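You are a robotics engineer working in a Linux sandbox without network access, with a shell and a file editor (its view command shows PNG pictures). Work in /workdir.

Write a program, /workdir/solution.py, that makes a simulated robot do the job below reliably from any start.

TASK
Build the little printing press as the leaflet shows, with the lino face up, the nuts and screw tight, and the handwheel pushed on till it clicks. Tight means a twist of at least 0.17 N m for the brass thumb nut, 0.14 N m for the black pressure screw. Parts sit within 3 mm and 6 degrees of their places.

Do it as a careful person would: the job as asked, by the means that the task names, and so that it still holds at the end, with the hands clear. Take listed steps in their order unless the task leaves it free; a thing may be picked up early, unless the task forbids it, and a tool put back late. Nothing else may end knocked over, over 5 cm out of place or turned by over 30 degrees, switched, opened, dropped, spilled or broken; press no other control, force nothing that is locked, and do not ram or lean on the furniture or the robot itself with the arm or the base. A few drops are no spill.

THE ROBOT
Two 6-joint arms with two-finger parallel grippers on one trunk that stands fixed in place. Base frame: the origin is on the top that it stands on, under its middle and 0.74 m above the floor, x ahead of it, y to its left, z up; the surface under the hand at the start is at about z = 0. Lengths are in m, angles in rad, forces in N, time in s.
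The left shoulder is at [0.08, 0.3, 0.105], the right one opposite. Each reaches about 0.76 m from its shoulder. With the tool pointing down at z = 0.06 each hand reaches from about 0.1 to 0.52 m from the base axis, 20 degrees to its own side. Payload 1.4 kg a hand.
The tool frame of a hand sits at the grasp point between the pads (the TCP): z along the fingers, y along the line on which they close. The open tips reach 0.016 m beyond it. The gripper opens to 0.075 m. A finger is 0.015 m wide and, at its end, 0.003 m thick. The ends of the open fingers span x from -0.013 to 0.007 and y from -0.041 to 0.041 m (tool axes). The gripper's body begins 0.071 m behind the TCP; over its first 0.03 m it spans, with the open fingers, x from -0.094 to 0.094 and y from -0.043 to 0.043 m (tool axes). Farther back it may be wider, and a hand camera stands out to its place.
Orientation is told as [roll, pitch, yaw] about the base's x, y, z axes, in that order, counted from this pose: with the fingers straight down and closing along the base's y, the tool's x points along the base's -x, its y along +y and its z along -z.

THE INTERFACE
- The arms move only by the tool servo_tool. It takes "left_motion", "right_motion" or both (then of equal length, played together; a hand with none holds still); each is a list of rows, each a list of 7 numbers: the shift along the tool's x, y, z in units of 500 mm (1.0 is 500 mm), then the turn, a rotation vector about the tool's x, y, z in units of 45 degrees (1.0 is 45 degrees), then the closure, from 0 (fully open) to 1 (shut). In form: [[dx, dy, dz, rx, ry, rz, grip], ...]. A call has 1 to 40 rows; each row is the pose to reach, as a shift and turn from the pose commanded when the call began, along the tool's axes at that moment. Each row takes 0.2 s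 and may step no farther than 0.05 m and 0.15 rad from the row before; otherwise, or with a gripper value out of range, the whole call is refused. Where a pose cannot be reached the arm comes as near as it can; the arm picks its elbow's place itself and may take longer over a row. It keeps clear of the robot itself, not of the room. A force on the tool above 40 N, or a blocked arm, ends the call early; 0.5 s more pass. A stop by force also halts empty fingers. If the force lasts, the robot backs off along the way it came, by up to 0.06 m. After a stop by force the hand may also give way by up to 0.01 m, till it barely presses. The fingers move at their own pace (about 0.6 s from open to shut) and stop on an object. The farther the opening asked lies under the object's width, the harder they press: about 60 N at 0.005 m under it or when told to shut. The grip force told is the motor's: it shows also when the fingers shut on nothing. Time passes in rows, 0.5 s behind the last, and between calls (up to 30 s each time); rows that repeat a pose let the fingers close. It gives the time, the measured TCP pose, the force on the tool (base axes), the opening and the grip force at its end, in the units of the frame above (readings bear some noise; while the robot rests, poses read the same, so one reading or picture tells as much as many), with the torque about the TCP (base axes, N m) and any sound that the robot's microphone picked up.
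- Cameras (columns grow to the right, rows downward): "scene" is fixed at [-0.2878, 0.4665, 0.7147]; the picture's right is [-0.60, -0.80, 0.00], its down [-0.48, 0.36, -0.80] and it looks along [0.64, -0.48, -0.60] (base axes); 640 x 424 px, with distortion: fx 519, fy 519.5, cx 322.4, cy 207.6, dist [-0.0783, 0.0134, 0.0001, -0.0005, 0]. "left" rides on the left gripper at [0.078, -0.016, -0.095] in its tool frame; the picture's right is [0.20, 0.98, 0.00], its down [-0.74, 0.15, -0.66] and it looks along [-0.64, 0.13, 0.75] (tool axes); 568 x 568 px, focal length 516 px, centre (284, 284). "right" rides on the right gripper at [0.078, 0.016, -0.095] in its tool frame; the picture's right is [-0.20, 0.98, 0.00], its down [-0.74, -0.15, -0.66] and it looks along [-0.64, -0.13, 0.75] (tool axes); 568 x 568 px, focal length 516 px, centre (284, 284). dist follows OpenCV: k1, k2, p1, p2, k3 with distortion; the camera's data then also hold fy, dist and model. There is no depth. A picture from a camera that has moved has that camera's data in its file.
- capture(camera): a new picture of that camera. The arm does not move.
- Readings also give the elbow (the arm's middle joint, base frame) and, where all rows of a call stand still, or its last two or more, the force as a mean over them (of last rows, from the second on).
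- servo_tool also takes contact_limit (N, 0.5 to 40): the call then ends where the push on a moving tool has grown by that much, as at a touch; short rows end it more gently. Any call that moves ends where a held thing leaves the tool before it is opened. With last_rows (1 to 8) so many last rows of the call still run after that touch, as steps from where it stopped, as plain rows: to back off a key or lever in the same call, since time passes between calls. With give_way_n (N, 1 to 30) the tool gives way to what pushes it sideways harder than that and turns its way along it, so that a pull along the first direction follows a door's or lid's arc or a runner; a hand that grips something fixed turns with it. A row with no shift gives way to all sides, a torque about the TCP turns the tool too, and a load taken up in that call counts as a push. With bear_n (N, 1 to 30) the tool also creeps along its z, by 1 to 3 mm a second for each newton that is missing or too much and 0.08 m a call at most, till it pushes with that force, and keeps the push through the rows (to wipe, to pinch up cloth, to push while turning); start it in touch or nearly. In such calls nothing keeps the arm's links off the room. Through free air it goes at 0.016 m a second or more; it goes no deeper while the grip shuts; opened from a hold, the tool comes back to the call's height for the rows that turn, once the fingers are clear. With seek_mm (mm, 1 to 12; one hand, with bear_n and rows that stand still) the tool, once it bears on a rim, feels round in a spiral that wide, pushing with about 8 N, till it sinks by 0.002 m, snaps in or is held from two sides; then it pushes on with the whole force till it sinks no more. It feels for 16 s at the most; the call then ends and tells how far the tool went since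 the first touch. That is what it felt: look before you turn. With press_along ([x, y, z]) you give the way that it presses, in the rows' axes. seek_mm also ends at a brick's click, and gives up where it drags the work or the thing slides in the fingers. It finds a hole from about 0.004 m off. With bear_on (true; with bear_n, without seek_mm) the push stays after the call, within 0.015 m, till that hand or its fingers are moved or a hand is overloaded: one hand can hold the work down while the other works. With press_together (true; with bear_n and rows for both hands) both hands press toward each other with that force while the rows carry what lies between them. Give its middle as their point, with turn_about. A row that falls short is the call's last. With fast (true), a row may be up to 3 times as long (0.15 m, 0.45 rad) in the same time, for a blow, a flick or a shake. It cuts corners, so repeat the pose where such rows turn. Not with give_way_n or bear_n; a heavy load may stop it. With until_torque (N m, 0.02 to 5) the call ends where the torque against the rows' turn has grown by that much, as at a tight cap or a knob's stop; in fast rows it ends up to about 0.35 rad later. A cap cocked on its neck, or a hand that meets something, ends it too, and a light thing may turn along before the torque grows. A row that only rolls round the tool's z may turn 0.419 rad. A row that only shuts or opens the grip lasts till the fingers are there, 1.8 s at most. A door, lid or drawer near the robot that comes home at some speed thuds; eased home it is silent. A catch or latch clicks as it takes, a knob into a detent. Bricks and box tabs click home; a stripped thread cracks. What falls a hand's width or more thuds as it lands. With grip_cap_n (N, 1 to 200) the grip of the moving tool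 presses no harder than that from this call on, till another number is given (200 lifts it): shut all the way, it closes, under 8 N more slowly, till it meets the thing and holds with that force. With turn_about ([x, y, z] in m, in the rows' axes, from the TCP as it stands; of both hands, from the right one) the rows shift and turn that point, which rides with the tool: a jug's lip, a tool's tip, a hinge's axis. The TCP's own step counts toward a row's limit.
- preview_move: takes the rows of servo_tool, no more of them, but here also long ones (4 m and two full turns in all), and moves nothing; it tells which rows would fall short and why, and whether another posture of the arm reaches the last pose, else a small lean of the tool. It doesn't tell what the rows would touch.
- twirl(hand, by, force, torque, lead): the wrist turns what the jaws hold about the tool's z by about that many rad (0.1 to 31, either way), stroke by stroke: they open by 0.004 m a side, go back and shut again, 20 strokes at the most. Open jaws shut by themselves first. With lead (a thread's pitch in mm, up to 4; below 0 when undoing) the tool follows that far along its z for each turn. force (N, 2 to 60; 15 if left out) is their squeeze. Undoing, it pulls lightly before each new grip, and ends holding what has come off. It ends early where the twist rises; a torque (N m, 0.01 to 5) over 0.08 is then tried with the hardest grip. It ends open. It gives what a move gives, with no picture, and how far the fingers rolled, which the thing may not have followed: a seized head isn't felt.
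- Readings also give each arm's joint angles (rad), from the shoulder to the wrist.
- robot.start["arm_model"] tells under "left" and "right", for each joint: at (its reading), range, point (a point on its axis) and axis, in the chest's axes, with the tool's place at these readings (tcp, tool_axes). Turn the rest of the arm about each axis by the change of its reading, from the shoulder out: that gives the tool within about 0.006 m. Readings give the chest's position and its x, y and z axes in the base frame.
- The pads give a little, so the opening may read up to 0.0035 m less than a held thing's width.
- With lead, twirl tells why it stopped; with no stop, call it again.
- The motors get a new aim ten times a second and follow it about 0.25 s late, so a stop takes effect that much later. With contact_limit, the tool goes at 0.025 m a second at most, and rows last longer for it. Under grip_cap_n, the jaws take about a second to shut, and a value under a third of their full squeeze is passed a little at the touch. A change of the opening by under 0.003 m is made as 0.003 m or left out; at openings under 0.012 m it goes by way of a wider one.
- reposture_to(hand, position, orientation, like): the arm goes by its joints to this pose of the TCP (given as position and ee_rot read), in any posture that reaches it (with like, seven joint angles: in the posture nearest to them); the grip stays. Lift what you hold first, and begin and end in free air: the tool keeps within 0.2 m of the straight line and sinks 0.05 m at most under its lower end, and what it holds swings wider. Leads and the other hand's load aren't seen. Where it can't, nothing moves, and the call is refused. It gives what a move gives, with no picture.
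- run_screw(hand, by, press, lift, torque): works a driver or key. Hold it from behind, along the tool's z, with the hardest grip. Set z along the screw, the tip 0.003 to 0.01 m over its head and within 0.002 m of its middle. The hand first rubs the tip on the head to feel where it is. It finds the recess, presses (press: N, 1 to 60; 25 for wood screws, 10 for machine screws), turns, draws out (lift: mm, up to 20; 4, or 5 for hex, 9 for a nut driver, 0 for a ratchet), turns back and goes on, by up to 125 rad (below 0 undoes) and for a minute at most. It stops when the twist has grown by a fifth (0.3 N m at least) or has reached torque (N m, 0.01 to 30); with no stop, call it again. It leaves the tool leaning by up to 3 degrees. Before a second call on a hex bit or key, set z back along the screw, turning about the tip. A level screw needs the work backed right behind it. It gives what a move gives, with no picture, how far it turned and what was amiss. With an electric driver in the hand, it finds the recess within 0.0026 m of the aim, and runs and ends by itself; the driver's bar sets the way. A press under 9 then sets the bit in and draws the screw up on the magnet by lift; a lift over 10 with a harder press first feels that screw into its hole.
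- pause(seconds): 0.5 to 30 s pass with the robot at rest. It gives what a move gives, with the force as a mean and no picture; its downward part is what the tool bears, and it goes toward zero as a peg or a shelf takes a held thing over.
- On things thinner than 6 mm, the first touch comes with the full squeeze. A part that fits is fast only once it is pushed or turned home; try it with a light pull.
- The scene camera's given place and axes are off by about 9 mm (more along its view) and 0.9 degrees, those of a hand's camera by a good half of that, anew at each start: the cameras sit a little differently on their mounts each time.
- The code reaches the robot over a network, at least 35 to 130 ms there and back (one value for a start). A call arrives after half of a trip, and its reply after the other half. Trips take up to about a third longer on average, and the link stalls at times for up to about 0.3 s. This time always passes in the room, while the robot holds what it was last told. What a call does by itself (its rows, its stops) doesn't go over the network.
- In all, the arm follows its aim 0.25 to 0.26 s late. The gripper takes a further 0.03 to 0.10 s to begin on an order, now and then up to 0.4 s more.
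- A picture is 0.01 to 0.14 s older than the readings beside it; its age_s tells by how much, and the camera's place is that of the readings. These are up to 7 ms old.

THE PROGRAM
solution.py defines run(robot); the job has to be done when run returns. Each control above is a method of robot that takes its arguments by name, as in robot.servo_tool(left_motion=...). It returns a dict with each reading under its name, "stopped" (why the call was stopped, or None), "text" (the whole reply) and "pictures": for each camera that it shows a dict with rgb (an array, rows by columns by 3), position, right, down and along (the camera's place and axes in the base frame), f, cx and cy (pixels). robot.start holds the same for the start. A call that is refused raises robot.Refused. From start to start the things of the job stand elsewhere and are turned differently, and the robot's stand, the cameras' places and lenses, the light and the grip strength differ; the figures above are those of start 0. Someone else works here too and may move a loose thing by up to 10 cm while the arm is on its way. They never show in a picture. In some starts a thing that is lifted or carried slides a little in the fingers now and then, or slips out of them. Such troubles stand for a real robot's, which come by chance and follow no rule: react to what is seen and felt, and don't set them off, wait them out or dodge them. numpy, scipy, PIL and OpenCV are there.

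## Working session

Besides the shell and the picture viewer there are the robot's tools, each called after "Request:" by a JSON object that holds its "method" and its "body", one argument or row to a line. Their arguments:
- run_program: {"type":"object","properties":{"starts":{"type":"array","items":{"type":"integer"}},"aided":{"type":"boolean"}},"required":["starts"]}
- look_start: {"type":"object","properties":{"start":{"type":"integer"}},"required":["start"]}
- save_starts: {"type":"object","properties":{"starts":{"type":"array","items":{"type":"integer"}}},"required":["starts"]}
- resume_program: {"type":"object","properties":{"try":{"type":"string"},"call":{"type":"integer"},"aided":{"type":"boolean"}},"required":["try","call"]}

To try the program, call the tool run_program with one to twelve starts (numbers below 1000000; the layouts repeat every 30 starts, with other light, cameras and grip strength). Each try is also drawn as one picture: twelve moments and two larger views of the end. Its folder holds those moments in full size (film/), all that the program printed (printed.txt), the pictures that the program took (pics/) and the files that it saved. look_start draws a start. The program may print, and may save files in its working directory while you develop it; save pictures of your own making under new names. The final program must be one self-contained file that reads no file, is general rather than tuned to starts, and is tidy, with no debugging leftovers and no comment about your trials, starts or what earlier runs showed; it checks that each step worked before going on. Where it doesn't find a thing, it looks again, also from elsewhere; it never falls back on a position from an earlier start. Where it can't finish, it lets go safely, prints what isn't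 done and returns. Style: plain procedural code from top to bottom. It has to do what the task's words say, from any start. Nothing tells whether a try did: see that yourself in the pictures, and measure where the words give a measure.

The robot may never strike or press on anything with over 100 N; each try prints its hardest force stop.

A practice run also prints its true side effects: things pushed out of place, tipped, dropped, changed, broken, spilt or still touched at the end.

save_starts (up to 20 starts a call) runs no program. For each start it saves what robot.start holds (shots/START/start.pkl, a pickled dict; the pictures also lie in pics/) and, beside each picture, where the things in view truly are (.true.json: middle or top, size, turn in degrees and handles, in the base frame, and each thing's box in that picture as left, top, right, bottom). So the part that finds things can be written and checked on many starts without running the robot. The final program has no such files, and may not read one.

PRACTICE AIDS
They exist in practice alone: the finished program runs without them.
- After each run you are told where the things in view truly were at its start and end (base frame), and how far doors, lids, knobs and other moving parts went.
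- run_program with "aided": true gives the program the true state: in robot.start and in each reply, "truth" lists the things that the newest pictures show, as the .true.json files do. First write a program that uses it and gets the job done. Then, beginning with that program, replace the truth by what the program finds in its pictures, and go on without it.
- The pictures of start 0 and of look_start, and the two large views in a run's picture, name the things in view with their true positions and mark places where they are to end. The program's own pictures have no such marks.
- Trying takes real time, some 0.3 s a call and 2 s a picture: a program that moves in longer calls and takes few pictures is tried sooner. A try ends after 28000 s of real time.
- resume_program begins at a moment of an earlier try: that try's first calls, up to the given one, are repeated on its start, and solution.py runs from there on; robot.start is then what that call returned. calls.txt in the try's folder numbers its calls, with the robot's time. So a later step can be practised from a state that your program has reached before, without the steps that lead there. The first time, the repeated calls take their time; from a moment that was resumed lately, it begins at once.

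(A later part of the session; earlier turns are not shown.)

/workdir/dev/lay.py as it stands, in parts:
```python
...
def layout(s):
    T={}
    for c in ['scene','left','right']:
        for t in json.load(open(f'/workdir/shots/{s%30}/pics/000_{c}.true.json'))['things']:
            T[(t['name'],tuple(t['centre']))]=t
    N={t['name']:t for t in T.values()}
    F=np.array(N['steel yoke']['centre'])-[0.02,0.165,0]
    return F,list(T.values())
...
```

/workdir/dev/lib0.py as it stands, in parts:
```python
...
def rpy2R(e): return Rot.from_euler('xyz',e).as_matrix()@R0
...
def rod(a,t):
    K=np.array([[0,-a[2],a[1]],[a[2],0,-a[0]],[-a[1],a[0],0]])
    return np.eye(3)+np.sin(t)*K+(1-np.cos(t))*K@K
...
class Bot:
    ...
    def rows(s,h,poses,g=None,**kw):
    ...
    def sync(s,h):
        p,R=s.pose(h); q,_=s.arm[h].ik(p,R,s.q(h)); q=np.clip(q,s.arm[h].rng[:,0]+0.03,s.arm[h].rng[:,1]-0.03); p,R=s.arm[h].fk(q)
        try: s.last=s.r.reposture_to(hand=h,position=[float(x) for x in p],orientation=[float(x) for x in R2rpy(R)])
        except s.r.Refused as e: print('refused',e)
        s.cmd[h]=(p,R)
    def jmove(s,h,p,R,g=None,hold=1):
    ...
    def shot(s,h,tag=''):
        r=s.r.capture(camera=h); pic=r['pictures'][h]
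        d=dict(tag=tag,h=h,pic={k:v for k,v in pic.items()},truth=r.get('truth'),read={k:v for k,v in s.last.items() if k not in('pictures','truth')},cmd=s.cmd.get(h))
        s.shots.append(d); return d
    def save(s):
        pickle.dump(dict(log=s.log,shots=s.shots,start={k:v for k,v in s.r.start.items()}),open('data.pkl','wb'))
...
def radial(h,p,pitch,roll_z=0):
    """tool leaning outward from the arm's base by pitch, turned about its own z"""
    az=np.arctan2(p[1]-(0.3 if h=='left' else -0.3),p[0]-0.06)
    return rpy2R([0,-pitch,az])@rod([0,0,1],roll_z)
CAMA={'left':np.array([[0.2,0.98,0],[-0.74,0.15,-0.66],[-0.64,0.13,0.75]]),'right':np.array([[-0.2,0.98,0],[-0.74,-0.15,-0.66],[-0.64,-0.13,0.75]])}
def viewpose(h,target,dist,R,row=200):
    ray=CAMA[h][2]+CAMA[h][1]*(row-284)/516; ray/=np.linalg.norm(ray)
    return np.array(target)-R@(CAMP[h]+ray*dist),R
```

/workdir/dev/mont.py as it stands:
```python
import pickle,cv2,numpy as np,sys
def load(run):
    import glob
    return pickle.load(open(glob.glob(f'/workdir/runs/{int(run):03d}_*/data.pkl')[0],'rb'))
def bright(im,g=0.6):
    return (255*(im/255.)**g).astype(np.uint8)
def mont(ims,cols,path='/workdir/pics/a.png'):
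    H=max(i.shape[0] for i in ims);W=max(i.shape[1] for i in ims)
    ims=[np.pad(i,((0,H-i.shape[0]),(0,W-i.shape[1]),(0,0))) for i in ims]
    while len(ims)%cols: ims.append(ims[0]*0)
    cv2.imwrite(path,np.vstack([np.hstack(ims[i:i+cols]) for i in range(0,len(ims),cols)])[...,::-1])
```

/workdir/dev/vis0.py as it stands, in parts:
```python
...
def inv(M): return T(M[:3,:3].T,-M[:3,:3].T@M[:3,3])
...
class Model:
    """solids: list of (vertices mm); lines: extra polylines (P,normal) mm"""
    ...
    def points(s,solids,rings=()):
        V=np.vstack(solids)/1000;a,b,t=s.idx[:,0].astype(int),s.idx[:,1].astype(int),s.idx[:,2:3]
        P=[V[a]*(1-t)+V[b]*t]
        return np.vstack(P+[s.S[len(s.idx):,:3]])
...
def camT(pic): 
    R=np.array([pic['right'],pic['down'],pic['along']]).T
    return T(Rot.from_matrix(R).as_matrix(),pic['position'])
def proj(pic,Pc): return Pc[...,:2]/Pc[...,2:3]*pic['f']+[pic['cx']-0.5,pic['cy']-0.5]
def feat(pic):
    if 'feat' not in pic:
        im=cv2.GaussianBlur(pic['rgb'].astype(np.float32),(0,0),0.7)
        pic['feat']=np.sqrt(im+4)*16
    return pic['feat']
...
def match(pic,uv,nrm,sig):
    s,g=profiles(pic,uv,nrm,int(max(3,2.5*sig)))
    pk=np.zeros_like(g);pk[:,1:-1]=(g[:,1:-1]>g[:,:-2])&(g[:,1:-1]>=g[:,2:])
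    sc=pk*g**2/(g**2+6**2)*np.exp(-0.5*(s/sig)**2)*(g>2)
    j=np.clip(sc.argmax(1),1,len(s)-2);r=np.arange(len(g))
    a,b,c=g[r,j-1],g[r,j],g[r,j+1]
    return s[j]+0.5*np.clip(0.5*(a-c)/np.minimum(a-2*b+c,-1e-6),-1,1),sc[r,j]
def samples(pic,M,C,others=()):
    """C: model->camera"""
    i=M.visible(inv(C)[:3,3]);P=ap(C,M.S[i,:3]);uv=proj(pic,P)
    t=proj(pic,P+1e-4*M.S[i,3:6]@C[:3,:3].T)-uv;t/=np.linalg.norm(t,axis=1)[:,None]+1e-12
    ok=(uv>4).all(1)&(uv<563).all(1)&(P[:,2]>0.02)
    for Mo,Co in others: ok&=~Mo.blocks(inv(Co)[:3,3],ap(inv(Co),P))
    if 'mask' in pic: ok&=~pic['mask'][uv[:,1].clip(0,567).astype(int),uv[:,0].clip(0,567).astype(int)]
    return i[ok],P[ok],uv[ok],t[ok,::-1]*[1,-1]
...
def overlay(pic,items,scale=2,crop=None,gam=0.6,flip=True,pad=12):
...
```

```bash
cd /workdir
cat dev/lib0.py > solution.py; cat >> solution.py <<'E'
def run(robot):
    b=Bot(robot)
    T=robot.start['truth']; T=T['things'] if isinstance(T,dict) else T
    F=np.array([t['centre'] for t in T if t['name']=='steel yoke'][0])-[0.02,0.165,-0.058]
    def view(h,t,d,pi,roll=0,row=140,tag='',lean=0):
        R=radial(h,t,pi,roll)@rod([1,0,0],lean)
        p,R=viewpose(h,t,d,R,row)
        if b.jmove(h,p,R): b.shot(h,tag)
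    for h,sg in(('left',1),('right',-1)): b.sync(h)
    for h,sg in(('left',1),('right',-1)):
        b.jmove(h,[0.25,0.52*sg,0.1],radial(h,[0.25,0.52*sg],0.0) if sg>0 else radial(h,[0.25,0.52*sg],0.2,1.7))
        for g in(0,0.35,0.7,1,0):
            b.rows(h,[b.cmd[h]]*3,g); b.shot(h,'fing')
        b.jmove(h,[0.25,0.33*sg,0.2],rpy2R([0,-0.3,0]))
    # the left camera looks at the right gripper
    P=np.array([0.22,-0.02,0.17])
    b.jmove('left',[0.2,0.14,0.13],rpy2R([0,-0.55,-1.0])@rod([0,0,1],-0.5))
    for roll in(-1.5,-0.8,0,0.7,1.5):
        b.jmove('right',P,radial('right',P,0.5,roll)); d=b.shot('left','other')
    b.jmove('right',[0.25,-0.33,0.2],rpy2R([0,-0.3,0]))
    for t in T:
        c=np.array(t['centre']); n=t['name']
        if n in('press bed','steel yoke','lino block','black pressure screw'):
            for pi,roll,d in((0,-1.2,0.2),(0.5,0,0.19),(0.1,1.2,0.2),(0.6,-0.7,0.2)):
                view('left',c,d+0.05*(n=='press bed'),pi,roll if n!='lino block' else roll*0.5,tag=n)
    b.save()
E
```

```text
(no output)
```

Request:
{"method": "run_program", "body": {
  "starts": [3],
  "aided": true
}}

```text
start 3: the program ran to its end; ended at 101 s after 70 calls; force stops 0; side effects: none; picture: runs/010_start3/film.png
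truly, at the start (base frame, m): bronze fork bearing middle [0.151, 0.137, 0.018], turned 166.0 degrees; black pressure block middle [0.492, 0.21, 0.014], turned -86.0 degrees; bronze fork bearing middle [0.141, 0.082, 0.018], turned -5.0 degrees; steel roller middle [0.26, -0.287, 0.026], turned 158.0 degrees; press bed middle [0.39, 0.22, 0.021], turned -90.0 degrees; lino block middle [0.195, -0.05, 0.01], turned -89.0 degrees; black rubber roller middle [0.35, -0.275, 0.026], turned 174.0 degrees; steel yoke middle [0.4, 0.085, 0.021], turned -90.0 degrees; green bridge plate middle [0.461, -0.304, 0.023], turned 165.0 degrees; brass thumb nut middle [0.504, -0.47, 0.01], turned -166.0 degrees; brass thumb nut middle [0.508, -0.39, 0.013], turned -70.0 degrees; black pressure screw middle [0.397, 0.286, 0.03], turned -152.0 degrees; red handwheel middle [0.326, -0.392, 0.034], turned -180.0 degrees; press frame middle [0.38, -0.08, 0.079], turned -90.0 degrees; press parts board middle [0.36, -0.08, 0.015], turned -90.0 degrees; blue relief ink can middle [0.562, 0.58, 0.027], turned -90.0 degrees
truly, at the end (base frame, m): bronze fork bearing middle [0.151, 0.137, 0.018], turned 166.0 degrees; black pressure block middle [0.492, 0.21, 0.014], turned -86.0 degrees; bronze fork bearing middle [0.141, 0.082, 0.018], turned -5.0 degrees; steel roller middle [0.26, -0.287, 0.026], turned 158.0 degrees; press bed middle [0.39, 0.22, 0.021], turned -90.0 degrees; lino block middle [0.195, -0.05, 0.01], turned -89.0 degrees; black rubber roller middle [0.35, -0.275, 0.026], turned 174.0 degrees; steel yoke middle [0.4, 0.085, 0.021], turned -90.0 degrees; green bridge plate middle [0.461, -0.304, 0.023], turned 165.0 degrees; brass thumb nut middle [0.504, -0.47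, 0.01], turned -166.0 degrees; brass thumb nut middle [0.508, -0.39, 0.013], turned -70.0 degrees; black pressure screw middle [0.397, 0.286, 0.03], turned -152.0 degrees; red handwheel middle [0.326, -0.392, 0.034], turned -180.0 degrees; press frame middle [0.38, -0.08, 0.079], turned -90.0 degrees; press parts board middle [0.36, -0.08, 0.015], turned -90.0 degrees; folded red t-shirt middle [0.3, -0.615, 0.031], turned -89.0 degrees
```

```bash
cd /workdir/dev; python3 -c "
from mont import *
S=load(10)['shots']; print([(i,s['tag'][:9],s['read'][s['h']+'_gripper_width']) for i,s in enumerate(S)])
mont([cv2.resize(bright(S[i]['pic']['rgb'][::-1,::-1],0.5),None,fx=.8,fy=.8,interpolation=cv2.INTER_AREA) for i in (0,2,3,5,10,11,12,14)],4)
mont([bright(s['pic']['rgb'][:290,100:470][::-1,::-1]) for s in S[15:]],5,'/workdir/pics/b.png')
"
```

```text
[(0, 'fing', 0.075), (1, 'fing', 0.0489), (2, 'fing', 0.0231), (3, 'fing', 0.0), (4, 'fing', 0.075), (5, 'fing', 0.075), (6, 'fing', 0.0489), (7, 'fing', 0.0231), (8, 'fing', 0.0), (9, 'fing', 0.075), (10, 'other', 0.075), (11, 'other', 0.075), (12, 'other', 0.075), (13, 'other', 0.075), (14, 'other', 0.075), (15, 'press bed', 0.075), (16, 'press bed', 0.075), (17, 'press bed', 0.075), (18, 'press bed', 0.075), (19, 'lino bloc', 0.075), (20, 'lino bloc', 0.075), (21, 'lino bloc', 0.075), (22, 'lino bloc', 0.075), (23, 'steel yok', 0.075), (24, 'steel yok', 0.075), (25, 'steel yok', 0.075), (26, 'steel yok', 0.075), (27, 'black pre', 0.075), (28, 'black pre', 0.075), (29, 'black pre', 0.075), (30, 'black pre', 0.075)]
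```

View /workdir/pics/a.png

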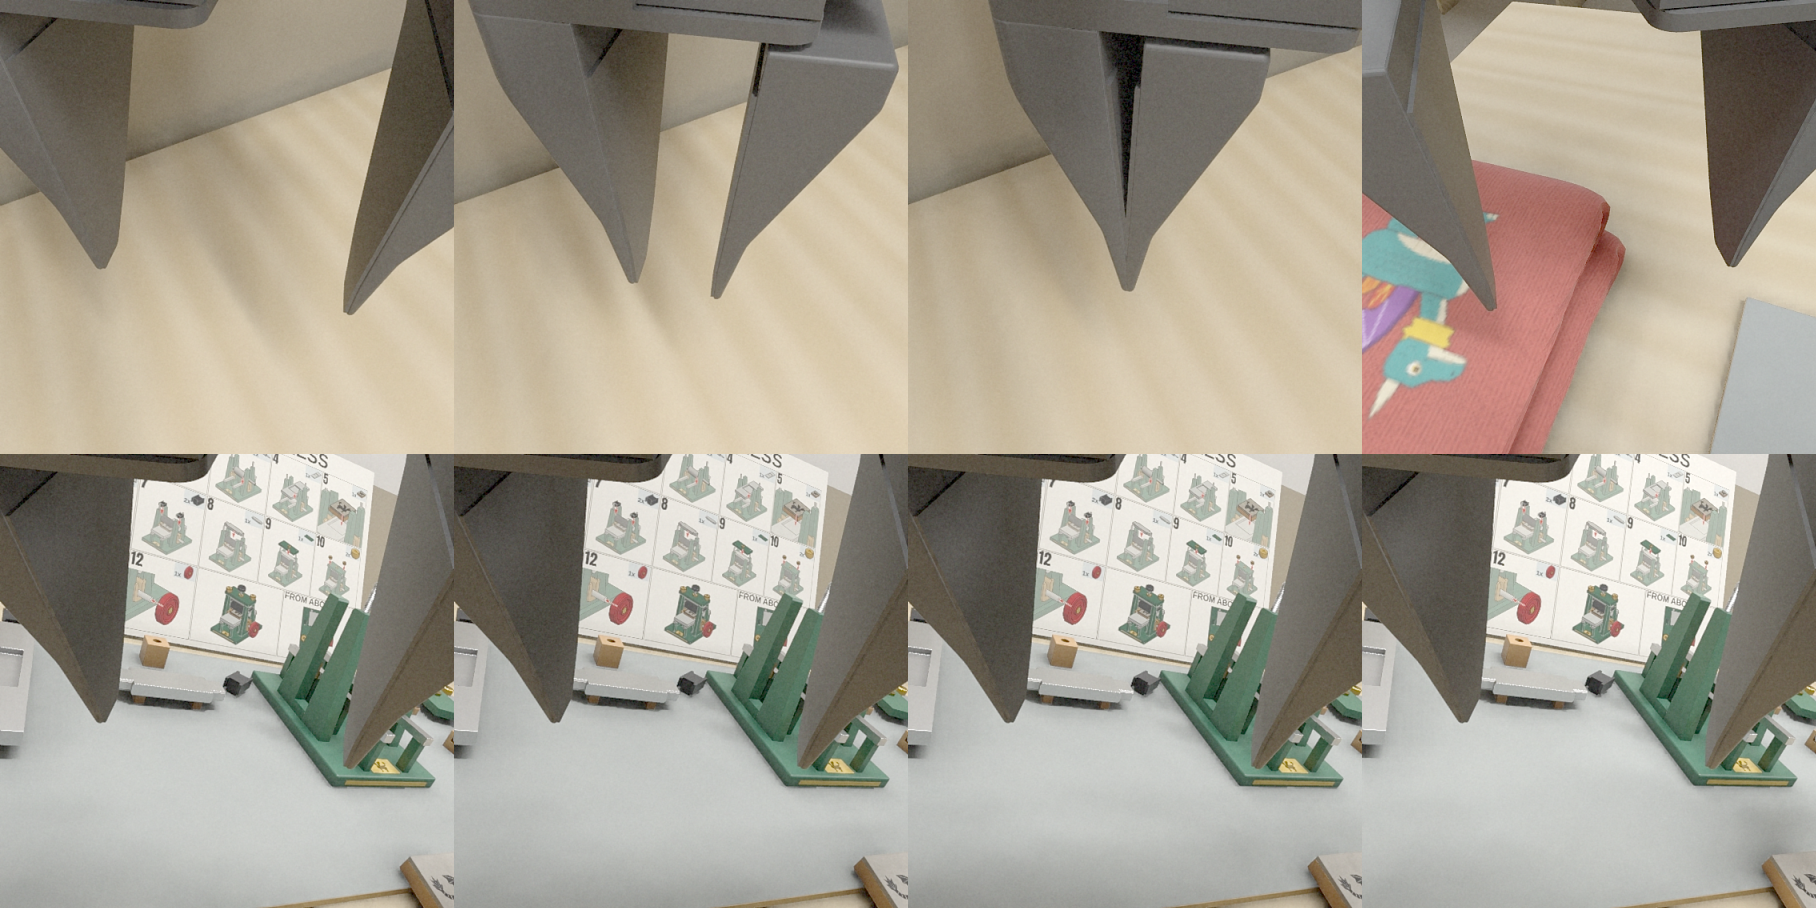

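View /workdir/pics/b.png

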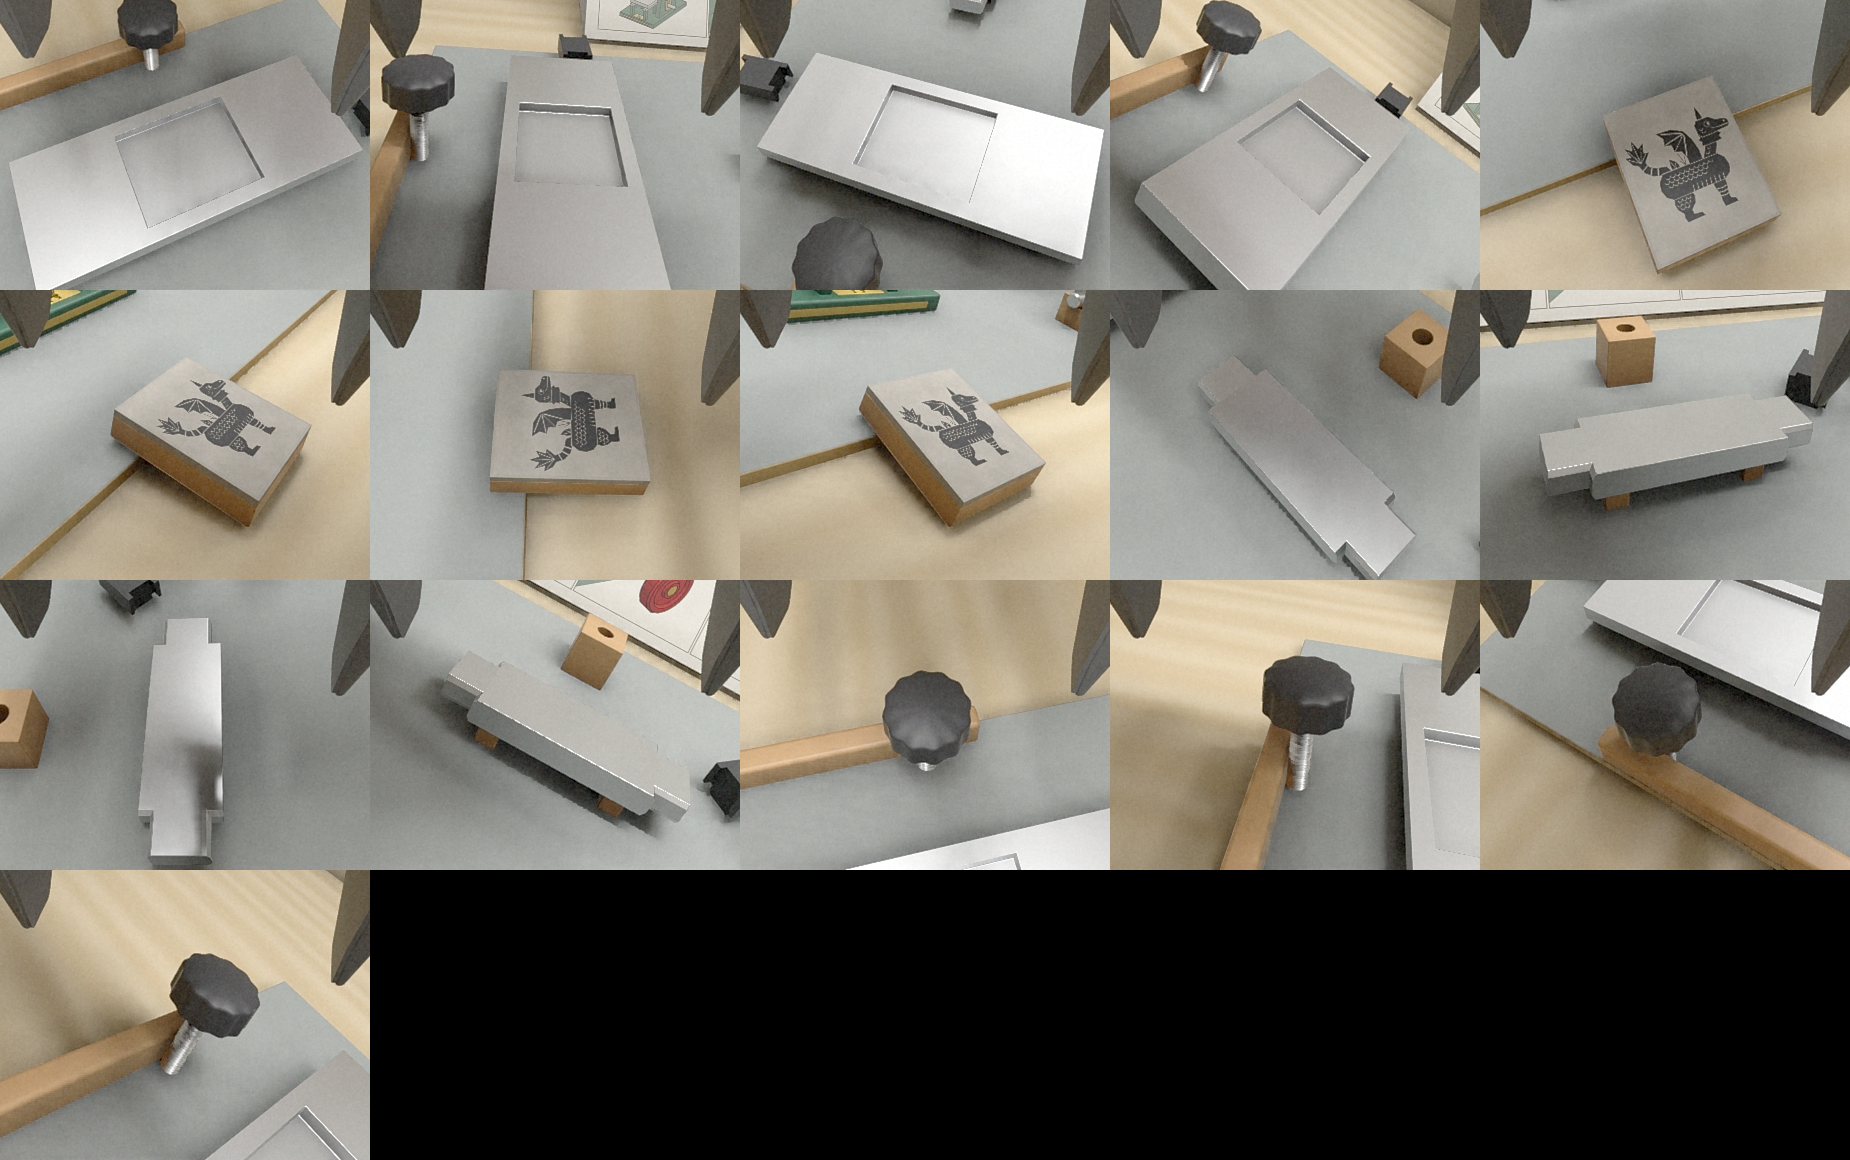

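```bash
cd /workdir; cat dev/lib0.py > solution.py; cat >> solution.py <<'E'
def run(robot):
    b=Bot(robot)
    for h,sg in(('left',1),('right',-1)): b.sync(h); b.jmove(h,[0.25,0.33*sg,0.2],rpy2R([0,-0.3,0]))
    P=np.array([0.27,-0.12,0.13])
    R=rpy2R([0,-1.0,-1.15])
    p,R=viewpose('left',P+[0,0,0.07],0.33,R,190);print(p)
    print(b.jmove('left',p,R) is not None)
    for roll,g in((-1.9,0),(-1.2,0),(-0.6,1),(0,0),(0.55,0),(1.2,0),(1.9,1),(1.9,0)):
        b.jmove('right',P,radial('right',P,0.05,roll),g,hold=3); d=b.shot('left','other')
    b.save()
E
```

```text
(no output)
```

Request:
{"method": "run_program", "body": {
  "starts": [25],
  "aided": true
}}

```text
start 25: the program ran to its end; ended at 32 s after 21 calls; force stops 0; side effects: none; picture: runs/011_start25/film.png
truly, at the start (base frame, m): bronze fork bearing middle [0.187, 0.193, 0.018], turned 50.0 degrees; black pressure block middle [0.357, 0.277, 0.014], turned -115.0 degrees; bronze fork bearing middle [0.258, 0.058, 0.024], turned -34.0 degrees; black pressure block middle [0.35, -0.046, 0.014], turned -77.0 degrees; steel roller middle [0.26, -0.137, 0.026], turned 153.0 degrees; press bed middle [0.39, 0.37, 0.021], turned -90.0 degrees; lino block middle [0.308, 0.196, 0.013], turned 135.0 degrees; steel yoke middle [0.4, 0.235, 0.021], turned -90.0 degrees; green bridge plate middle [0.53, -0.228, 0.012], turned -29.0 degrees; brass thumb nut middle [0.382, -0.248, 0.013], turned 167.0 degrees; brass thumb nut middle [0.472, -0.306, 0.013], turned -150.0 degrees; black pressure screw middle [0.489, 0.255, 0.021], turned -136.0 degrees; red handwheel middle [0.326, -0.242, 0.034], turned -180.0 degrees; folded red t-shirt middle [0.3, -0.465, 0.031], turned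 -89.0 degrees; folded red t-shirt middle [0.31, -0.461, 0.01], turned -91.0 degrees; press frame middle [0.38, 0.07, 0.079], turned -90.0 degrees
truly, at the end (base frame, m): bronze fork bearing middle [0.187, 0.193, 0.018], turned 50.0 degrees; steel roller middle [0.26, -0.137, 0.026], turned 153.0 degrees; press bed middle [0.39, 0.37, 0.021], turned -90.0 degrees; black rubber roller middle [0.35, -0.125, 0.026], turned 170.0 degrees; green bridge plate middle [0.53, -0.228, 0.012], turned -29.0 degrees; brass thumb nut middle [0.382, -0.248, 0.013], turned 167.0 degrees; brass thumb nut middle [0.472, -0.306, 0.013], turned -150.0 degrees; red handwheel middle [0.326, -0.242, 0.034], turned -180.0 degrees; press frame middle [0.38, 0.07, 0.079], turned -90.0 degrees; press parts board middle [0.36, 0.07, 0.015], turned -90.0 degrees; folded red t-shirt middle [0.3, -0.465, 0.031], turned -89.0 degrees; folded red t-shirt middle [0.31, -0.461, 0.01], turned -91.0 degrees; press leaflet middle [0.635, 0.12, 0.133], turned -90.0 degrees
[0.16992772 0.06077415 0.22901464]
True
```

```bash
cd /workdir/dev; python3 -c "
from mont import *
S=load(11)['shots']
mont([bright(S[i]['pic']['rgb'][:480,60:510][::-1,::-1],0.45) for i in range(8)],4)
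"
```

```text
(no output)
```

View /workdir/pics/a.png

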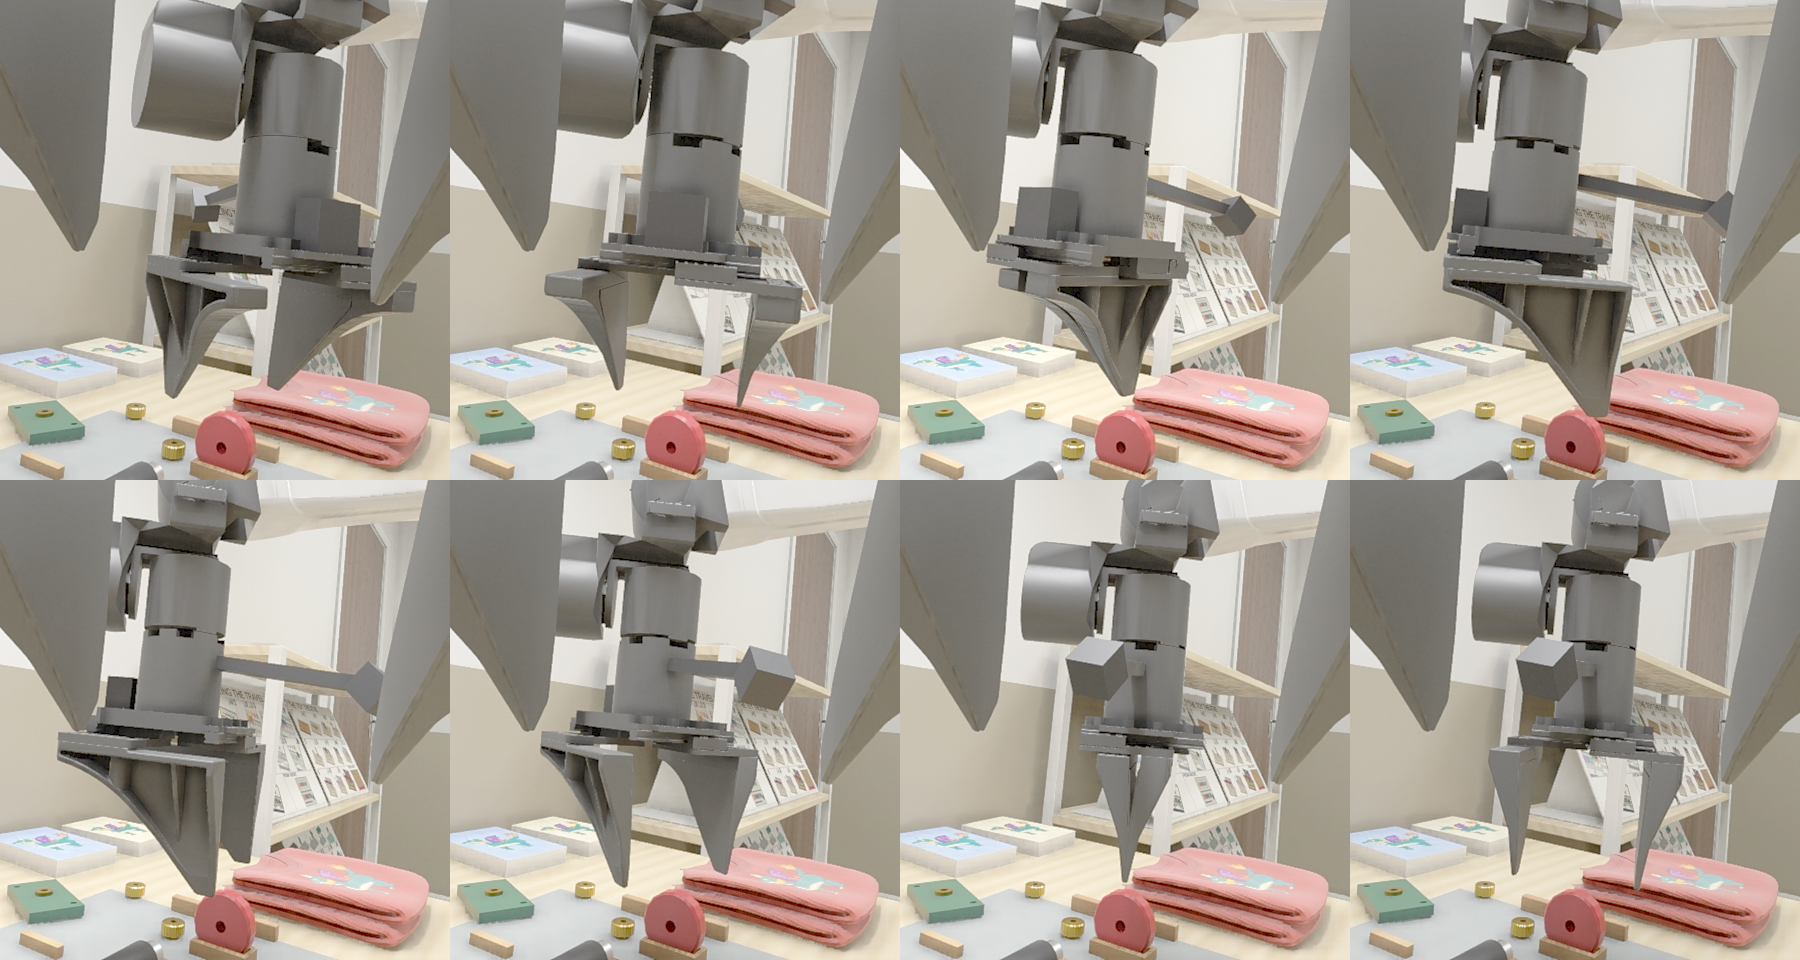

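```bash
cd /workdir/dev; cat >> models0.py <<'E'
GP=dict(a0=-4,b0=2,t0=2,z1=3,a1=-13,b1=6,z2=-3,t2=5,a3=-42,b3=9,t3=14,z3=-32,a4=-75,b4=12,t4=21,z4=-52,c3=0,c4=0.5)
def finger(p):
    g=type('o',(),p)
    def lin(z,za,zb,u,v): return u+(v-u)*(z-za)/(zb-za)
    def sec(z,a,b,t,c=0): return [[x,y,z] for x in(a,b) for y in(c,t)]
    s0=sec(16,g.a0,g.b0,g.t0);s1=sec(g.z1,g.a1,g.b1,lin(g.z1,16,g.z2,g.t0,g.t2))
    s2=sec(g.z2,lin(g.z2,g.z1,g.z3,g.a1,g.a3),lin(g.z2,g.z1,g.z3,g.b1,g.b3),g.t2)
    s3=sec(g.z3,g.a3,g.b3,g.t3,g.c3);s4=sec(g.z4,g.a4,g.b4,g.t4,g.c4)
    return [np.array(u+v,float) for u,v in((s0,s1),(s1,s2),(s2,s3),(s3,s4))]
def hand(p,w): return [(f+[0,w*500,0])*[1,s,1] for s in(1,-1) for f in finger(p)],()
def mount0(h):
    A=CAMA['left'].copy()
    R=np.array([[0.2033,-0.7385,-0.6428],[0.9791,0.1534,0.1335],[0.0,-0.6565,0.7543]])
    if h=='right': R=R*[[-1,1,1],[1,-1,-1],[1,1,1]]
    return T(Rot.from_matrix(R).as_matrix(),[0.0783,-0.0163*(1 if h=='left' else -1),-0.0953])
E
cat > g1.py <<'E'
from models0 import *
from mont import *
np.set_printoptions(linewidth=200,suppress=True,precision=4)
for h in('left','right'):
    Ms=[]
    for s in range(30):
        d=pickle.load(open(f'../shots/{s}/start.pkl','rb'));Ms.append(inv(T(rpy2R(d[h+'_ee_rot']),d[h+'_position']))@camT(d['pictures'][h]))
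    print(np.mean(Ms,0)[:3],np.std(Ms,0)[:3,3])
S=load(10)['shots'];ims=[]
for i in(0,2,3,5):
    s=S[i];h=s['h'];M=Model(*hand(GP,s['read'][h+'_gripper_width']));ims.append(overlay(s['pic'],[(M,inv(mount0(h)))],1,crop=[0,170,568,568]))
mont(ims,2)
E
python3 g1.py
```

```text
[[ 0.2029 -0.7386 -0.6428  0.0779]
 [ 0.9792  0.1532  0.1331 -0.0163]
 [ 0.0002 -0.6565  0.7544 -0.0949]] [0.0006 0.0006 0.0002]
[[-0.2028 -0.7386 -0.6429  0.0777]
 [ 0.9792 -0.1528 -0.1333  0.0161]
 [ 0.0002 -0.6566  0.7543 -0.0951]] [0.0008 0.0008 0.0002]
```

View /workdir/pics/a.png

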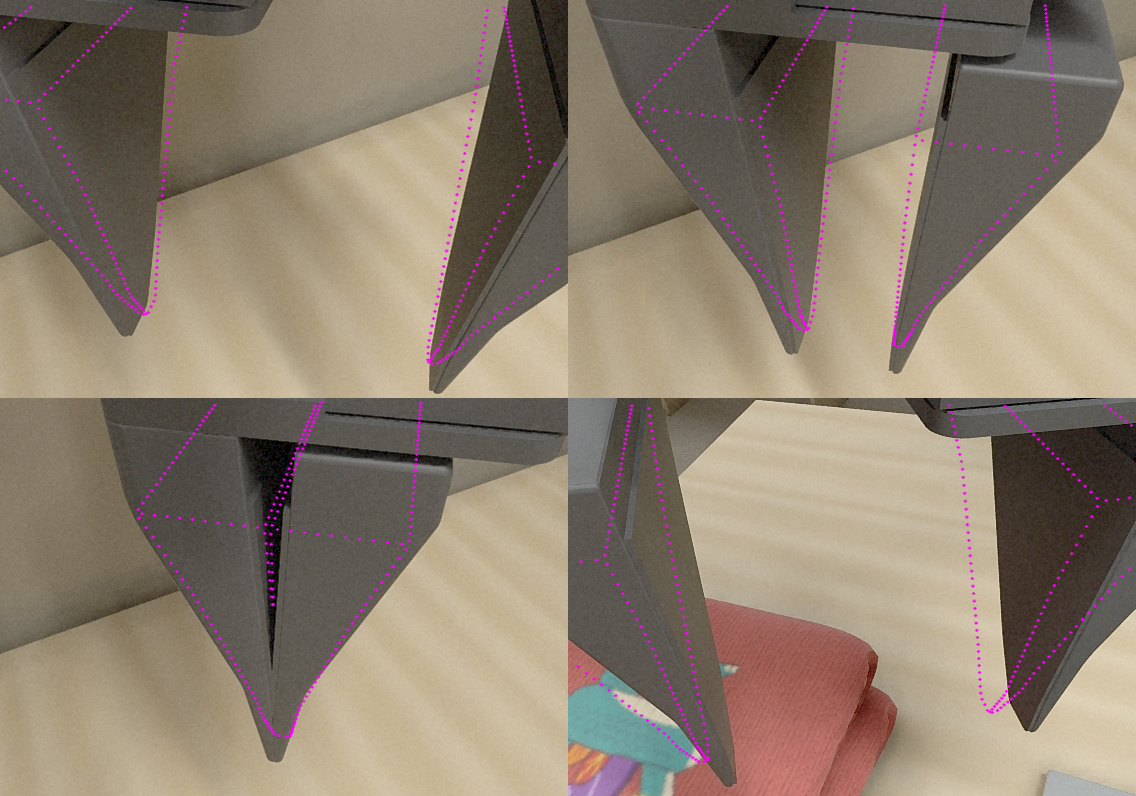

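```bash
cd /workdir/dev; cat > g2.py <<'E'
from models0 import *
from mont import *
np.set_printoptions(linewidth=200,suppress=True,precision=2)
def gfit(p,free,groups,sigs):
    for sig in sigs:
        cache={};Js=[];ds=[];ws=[];ng=len(groups);rp=[]
        for gi,(h,views,C) in enumerate(groups):
            for pic,w in views:
                w=round(w,4)
                if w not in cache:
                    M=Model(*hand(p,w),step=1.5);P0=M.points(*hand(p,w));dP=[]
                    for k in free:
                        q=dict(p);q[k]+=0.1;dP.append((M.points(*hand(q,w))-P0)/0.1)
                    cache[w]=M,dP
                M,dP=cache[w]
                i,P,uv,n=samples(pic,M,C);k=(M.S[i,2]>-0.038)&(np.abs(M.S[i,5])+(M.S[i,2]>0.0155)>0.3);i,P,uv,n=i[k],P[k],uv[k],n[k]
                d,wt=match(pic,uv,n,sig)
                g=np.c_[n,-(n*P[:,:2]).sum(1)/P[:,2]]*pic['f']/P[:,2:3]
                Jm=np.zeros((len(i),6*ng+len(free)));Jm[:,6*gi:6*gi+6]=np.c_[g,np.cross(P,g)]
                for k,D in enumerate(dP): Jm[:,6*ng+k]=(g*(D[i]@C[:3,:3].T)).sum(1)
                Js.append(Jm);ds.append(d);ws.append(wt)
            E=C@mount0(h);rp+=[*E[:3,3],*Rot.from_matrix(E[:3,:3]).as_rotvec()]
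        Jm,d,w=np.vstack(Js),np.concatenate(ds),np.concatenate(ws);x=np.zeros(Jm.shape[1])
        L=np.array(([1/0.004**2]*3+[1/0.006**2]*3)*ng+[0.3]*len(free));rp=np.r_[rp,np.zeros(len(free))]
        for _ in range(4):
            ww=w/(1+((d-Jm@x)/(0.4*sig))**2);x=np.linalg.solve((Jm.T*ww)@Jm+np.diag(L),(Jm.T*ww)@d-L*rp)
        for gi,g in enumerate(groups): g[2]=T(Rot.from_rotvec(x[6*gi+3:6*gi+6]).as_matrix(),x[6*gi:6*gi+3])@g[2]
        for k,dx in zip(free,x[6*ng:]): p[k]+=dx
    print('score %.2f rms %.2f'%(w.mean(),np.sqrt((w*d*d).sum()/w.sum())),{k:round(float(v),1) for k,v in p.items()})
    return rp[:6*ng].reshape(-1,6)*1000
if __name__=='__main__':
    S=load(10)['shots'];p=dict(GP);p.update(a0=2,b0=7,a1=-9,b1=8,b3=11,a3=-38,b4=13)
    G=[[h,[(s['pic'],s['read'][h+'_gripper_width']) for s in S[i:i+4]],inv(mount0(h))] for h,i in(('left',0),('right',5))]
    G[1][2]=T(p=[-0.005,0,0])@G[1][2]
    print(gfit(p,[],G,(20,20,15,15,10,10,6)))
    free=['a0','b0','t0','z1','a1','b1','z2','t2','a3','b3','t3','a4','t4','c3']
    print(gfit(p,free,G,(10,10,8,8,6,6,4,4,3,3,2,2,1.5,1)))
    pickle.dump((p,G),open('gp.pkl','wb'))
    ims=[]
    for g,k in((0,0),(0,2),(0,3),(1,0)):
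        pic,w=G[g][1][k];ims.append(overlay(pic,[(Model(*hand(p,w)),G[g][2])],1.3,crop=[0,170,568,500]))
    mont(ims,2)
E
python3 g2.py
```

```text
score 0.81 rms 2.77 {'a0': 2.0, 'b0': 7.0, 't0': 2.0, 'z1': 3.0, 'a1': -9.0, 'b1': 8.0, 'z2': -3.0, 't2': 5.0, 'a3': -38.0, 'b3': 11.0, 't3': 14.0, 'z3': -32.0, 'a4': -75.0, 'b4': 13.0, 't4': 21.0, 'z4': -52.0, 'c3': 0.0, 'c4': 0.5}
[[ -1.39   1.93  -5.3   24.85  13.99  11.56]
 [ -7.67   3.29  -2.08  32.54   5.61 -13.1 ]]
score 0.61 rms 0.62 {'a0': -1.7, 'b0': 8.8, 't0': 2.9, 'z1': 13.7, 'a1': -4.2, 'b1': 9.0, 'z2': -10.3, 't2': 6.7, 'a3': -41.7, 'b3': 10.9, 't3': 14.3, 'z3': -32.0, 'a4': -57.0, 'b4': 13.0, 't4': 22.4, 'z4': -52.0, 'c3': 1.8, 'c4': 0.5}
[[ 0.13 -0.86 -3.62 -3.98  2.01  8.53]
 [-6.67  0.73 -0.61  4.75 -1.86 -6.01]]
```

View /workdir/pics/a.png

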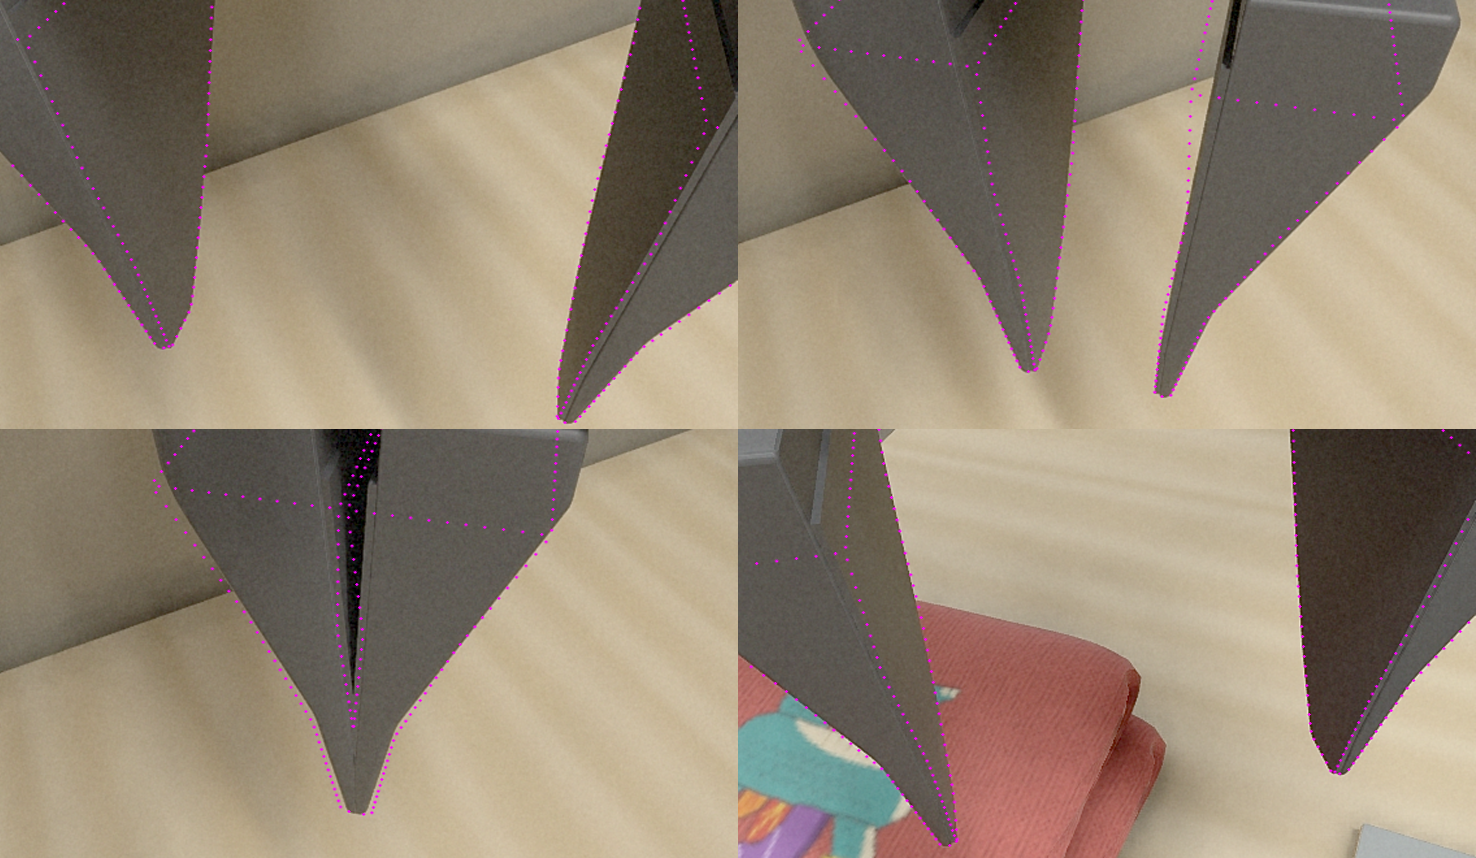

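```bash
cd /workdir/dev; cat > g3.py <<'E'
from g2 import *
import io,contextlib
p,G=pickle.load(open('gp.pkl','rb'))
for g in G: g[1]=g[1][:3]
free=['a0','b0','t0','z1','a1','b1','z2','t2','a3','b3','t3','a4','t4','c3']
p.update(z1=10,a1=-8)
print(gfit(p,free,G,(4,4,3,3,2,2,1.5,1,1)))
def search(pic,h,w):
    M=Model(*hand(p,w),step=1.5);C=inv(mount0(h));i,P,uv,n=samples(pic,M,C);k=(M.S[i,2]>-0.03)&(np.abs(M.S[i,5])+(M.S[i,2]>0.0155)>0.3);P,n=P[k],n[k]
    F=feat(pic).mean(2);gx,gy=[cv2.GaussianBlur(cv2.Sobel(F,-1,*d)/8,(0,0),1.5) for d in((1,0),(0,1))]
    r=np.arange(-12,12.1,0.75)/1000;D=np.stack(np.meshgrid(r,r,r[::2]),-1).reshape(-1,3)
    uv=proj(pic,P[None]+D[:,None]).round().astype(int).clip(0,567)
    sc=np.minimum(np.abs(gx[uv[...,1],uv[...,0]]*n[:,0]+gy[uv[...,1],uv[...,0]]*n[:,1]),4).mean(1)
    return T(p=D[sc.argmax()])@C
for s in range(30):
    d=pickle.load(open(f'../shots/{s}/start.pkl','rb'))
    for h in('left','right'): G.append([h,[(d['pictures'][h],0.075)],search(d['pictures'][h],h,0.075)])
r=gfit(p,[],G,(4,3,2,2,1.5));
for it in range(2):
    r=gfit(p,free,G,(2,2,1.5,1,1,1));print(r[2::2].mean(0),r[3::2].mean(0),r[2:].std(0),np.abs(r).max(0))
E=np.array([(inv(g[2])@inv(mount0(g[0])))[:3,3] for g in G[2:]])*1000;print('tool-frame mean',E.mean(0),np.array([inv(g[2])[:3,3]-mount0(g[0])[:3,3] for g in G[2:]]).mean(0)*1000)
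pickle.dump((p,G[:2]),open('gp2.pkl','wb'))
E
python3 g3.py
```

```text
score 0.69 rms 0.51 {'a0': 0.4, 'b0': 11.5, 't0': 2.7, 'z1': 5.6, 'a1': -8.5, 'b1': 11.6, 'z2': -11.3, 't2': 7.4, 'a3': -41.1, 'b3': 12.1, 't3': 15.9, 'z3': -32.0, 'a4': -56.9, 'b4': 13.0, 't4': 23.8, 'z4': -52.0, 'c3': 2.1, 'c4': 0.5}
[[-0.39  1.   -2.17 -3.68  2.39  5.37]
 [-6.9   2.51  0.75  3.98  3.16 -1.78]]
score 0.73 rms 0.68 {'a0': 0.4, 'b0': 11.5, 't0': 2.7, 'z1': 5.6, 'a1': -8.5, 'b1': 11.6, 'z2': -11.3, 't2': 7.4, 'a3': -41.1, 'b3': 12.1, 't3': 15.9, 'z3': -32.0, 'a4': -56.9, 'b4': 13.0, 't4': 23.8, 'z4': -52.0, 'c3': 2.1, 'c4': 0.5}
score 0.74 rms 0.46 {'a0': -3.7, 'b0': 7.1, 't0': 2.7, 'z1': 6.3, 'a1': -12.4, 'b1': 7.5, 'z2': -12.5, 't2': 6.6, 'a3': -41.3, 'b3': 9.5, 't3': 13.7, 'z3': -32.0, 'a4': -60.2, 'b4': 13.0, 't4': 18.3, 'z4': -52.0, 'c3': 1.0, 'c4': 0.5}
[-0.98  1.69 -0.43  0.22  3.6   3.42] [ 0.83  2.43  1.28 -2.3  -4.84 -3.56] [3.24 2.96 6.16 4.18 5.58 5.83] [ 7.78  9.55 12.44 10.16 13.28 12.6 ]
score 0.74 rms 0.46 {'a0': -4.5, 'b0': 6.4, 't0': 2.7, 'z1': 6.0, 'a1': -13.5, 'b1': 6.8, 'z2': -12.6, 't2': 6.6, 'a3': -42.0, 'b3': 8.8, 't3': 13.5, 'z3': -32.0, 'a4': -60.8, 'b4': 13.0, 't4': 17.0, 'z4': -52.0, 'c3': 0.9, 'c4': 0.5}
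[-0.62  0.77 -1.22  0.29  2.89  4.01] [ 0.46  1.51  0.5  -2.19 -3.99 -4.21] [3.13 2.95 6.16 4.26 5.13 6.27] [ 7.58  8.63 12.63 10.69 12.24 13.25]
tool-frame mean [0.63 0.34 1.08] [0.63 0.25 1.  ]
```

```bash
cd /workdir; cat dev/lib0.py > solution.py; cat >> solution.py <<'E'
def run(robot):
    b=Bot(robot)
    T=robot.start['truth']; T=T['things'] if isinstance(T,dict) else T
    F=np.array([t['centre'] for t in T if t['name']=='steel yoke'][0])-[0.02,0.165,-0.058]
    def view(h,t,d,pi,roll=0,row=140,tag='',lean=0):
        R=radial(h,t['centre'],pi,roll)@rod([1,0,0],lean)
        p,R=viewpose(h,t['centre'],d,R,row)
        if b.jmove(h,p,R): b.shot(h,tag)['thing']=t
    for h,sg in(('left',1),('right',-1)): b.sync(h)
    for t in T:
        c=np.array(t['centre']); n=t['name']
        if n=='bronze fork bearing' or (n=='black pressure block' and c[1]>F[1]+0.12) or n=='black pressure screw':
            for pi,roll,d in((0,-1.0,0.16),(0.7,0,0.16),(0.0,1.0,0.16),(0.6,-0.9,0.17),(0.6,0.9,0.17)):
                view('left',t,d,pi,roll,tag=n)
    b.jmove('left',[0.25,0.33,0.2],rpy2R([0,-0.3,0]))
    for t in T:
        n=t['name']
        if n in('steel roller','black rubber roller','red handwheel','green bridge plate'):
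            for pi,roll,d in((0.3,-1.4,0.22),(0.5,0,0.22),(0.3,1.4,0.22)):
                view('right',t,d+0.03*(n=='steel roller'),pi,roll,row=160,tag=n)
    b.save()
E
```

```text
(no output)
```

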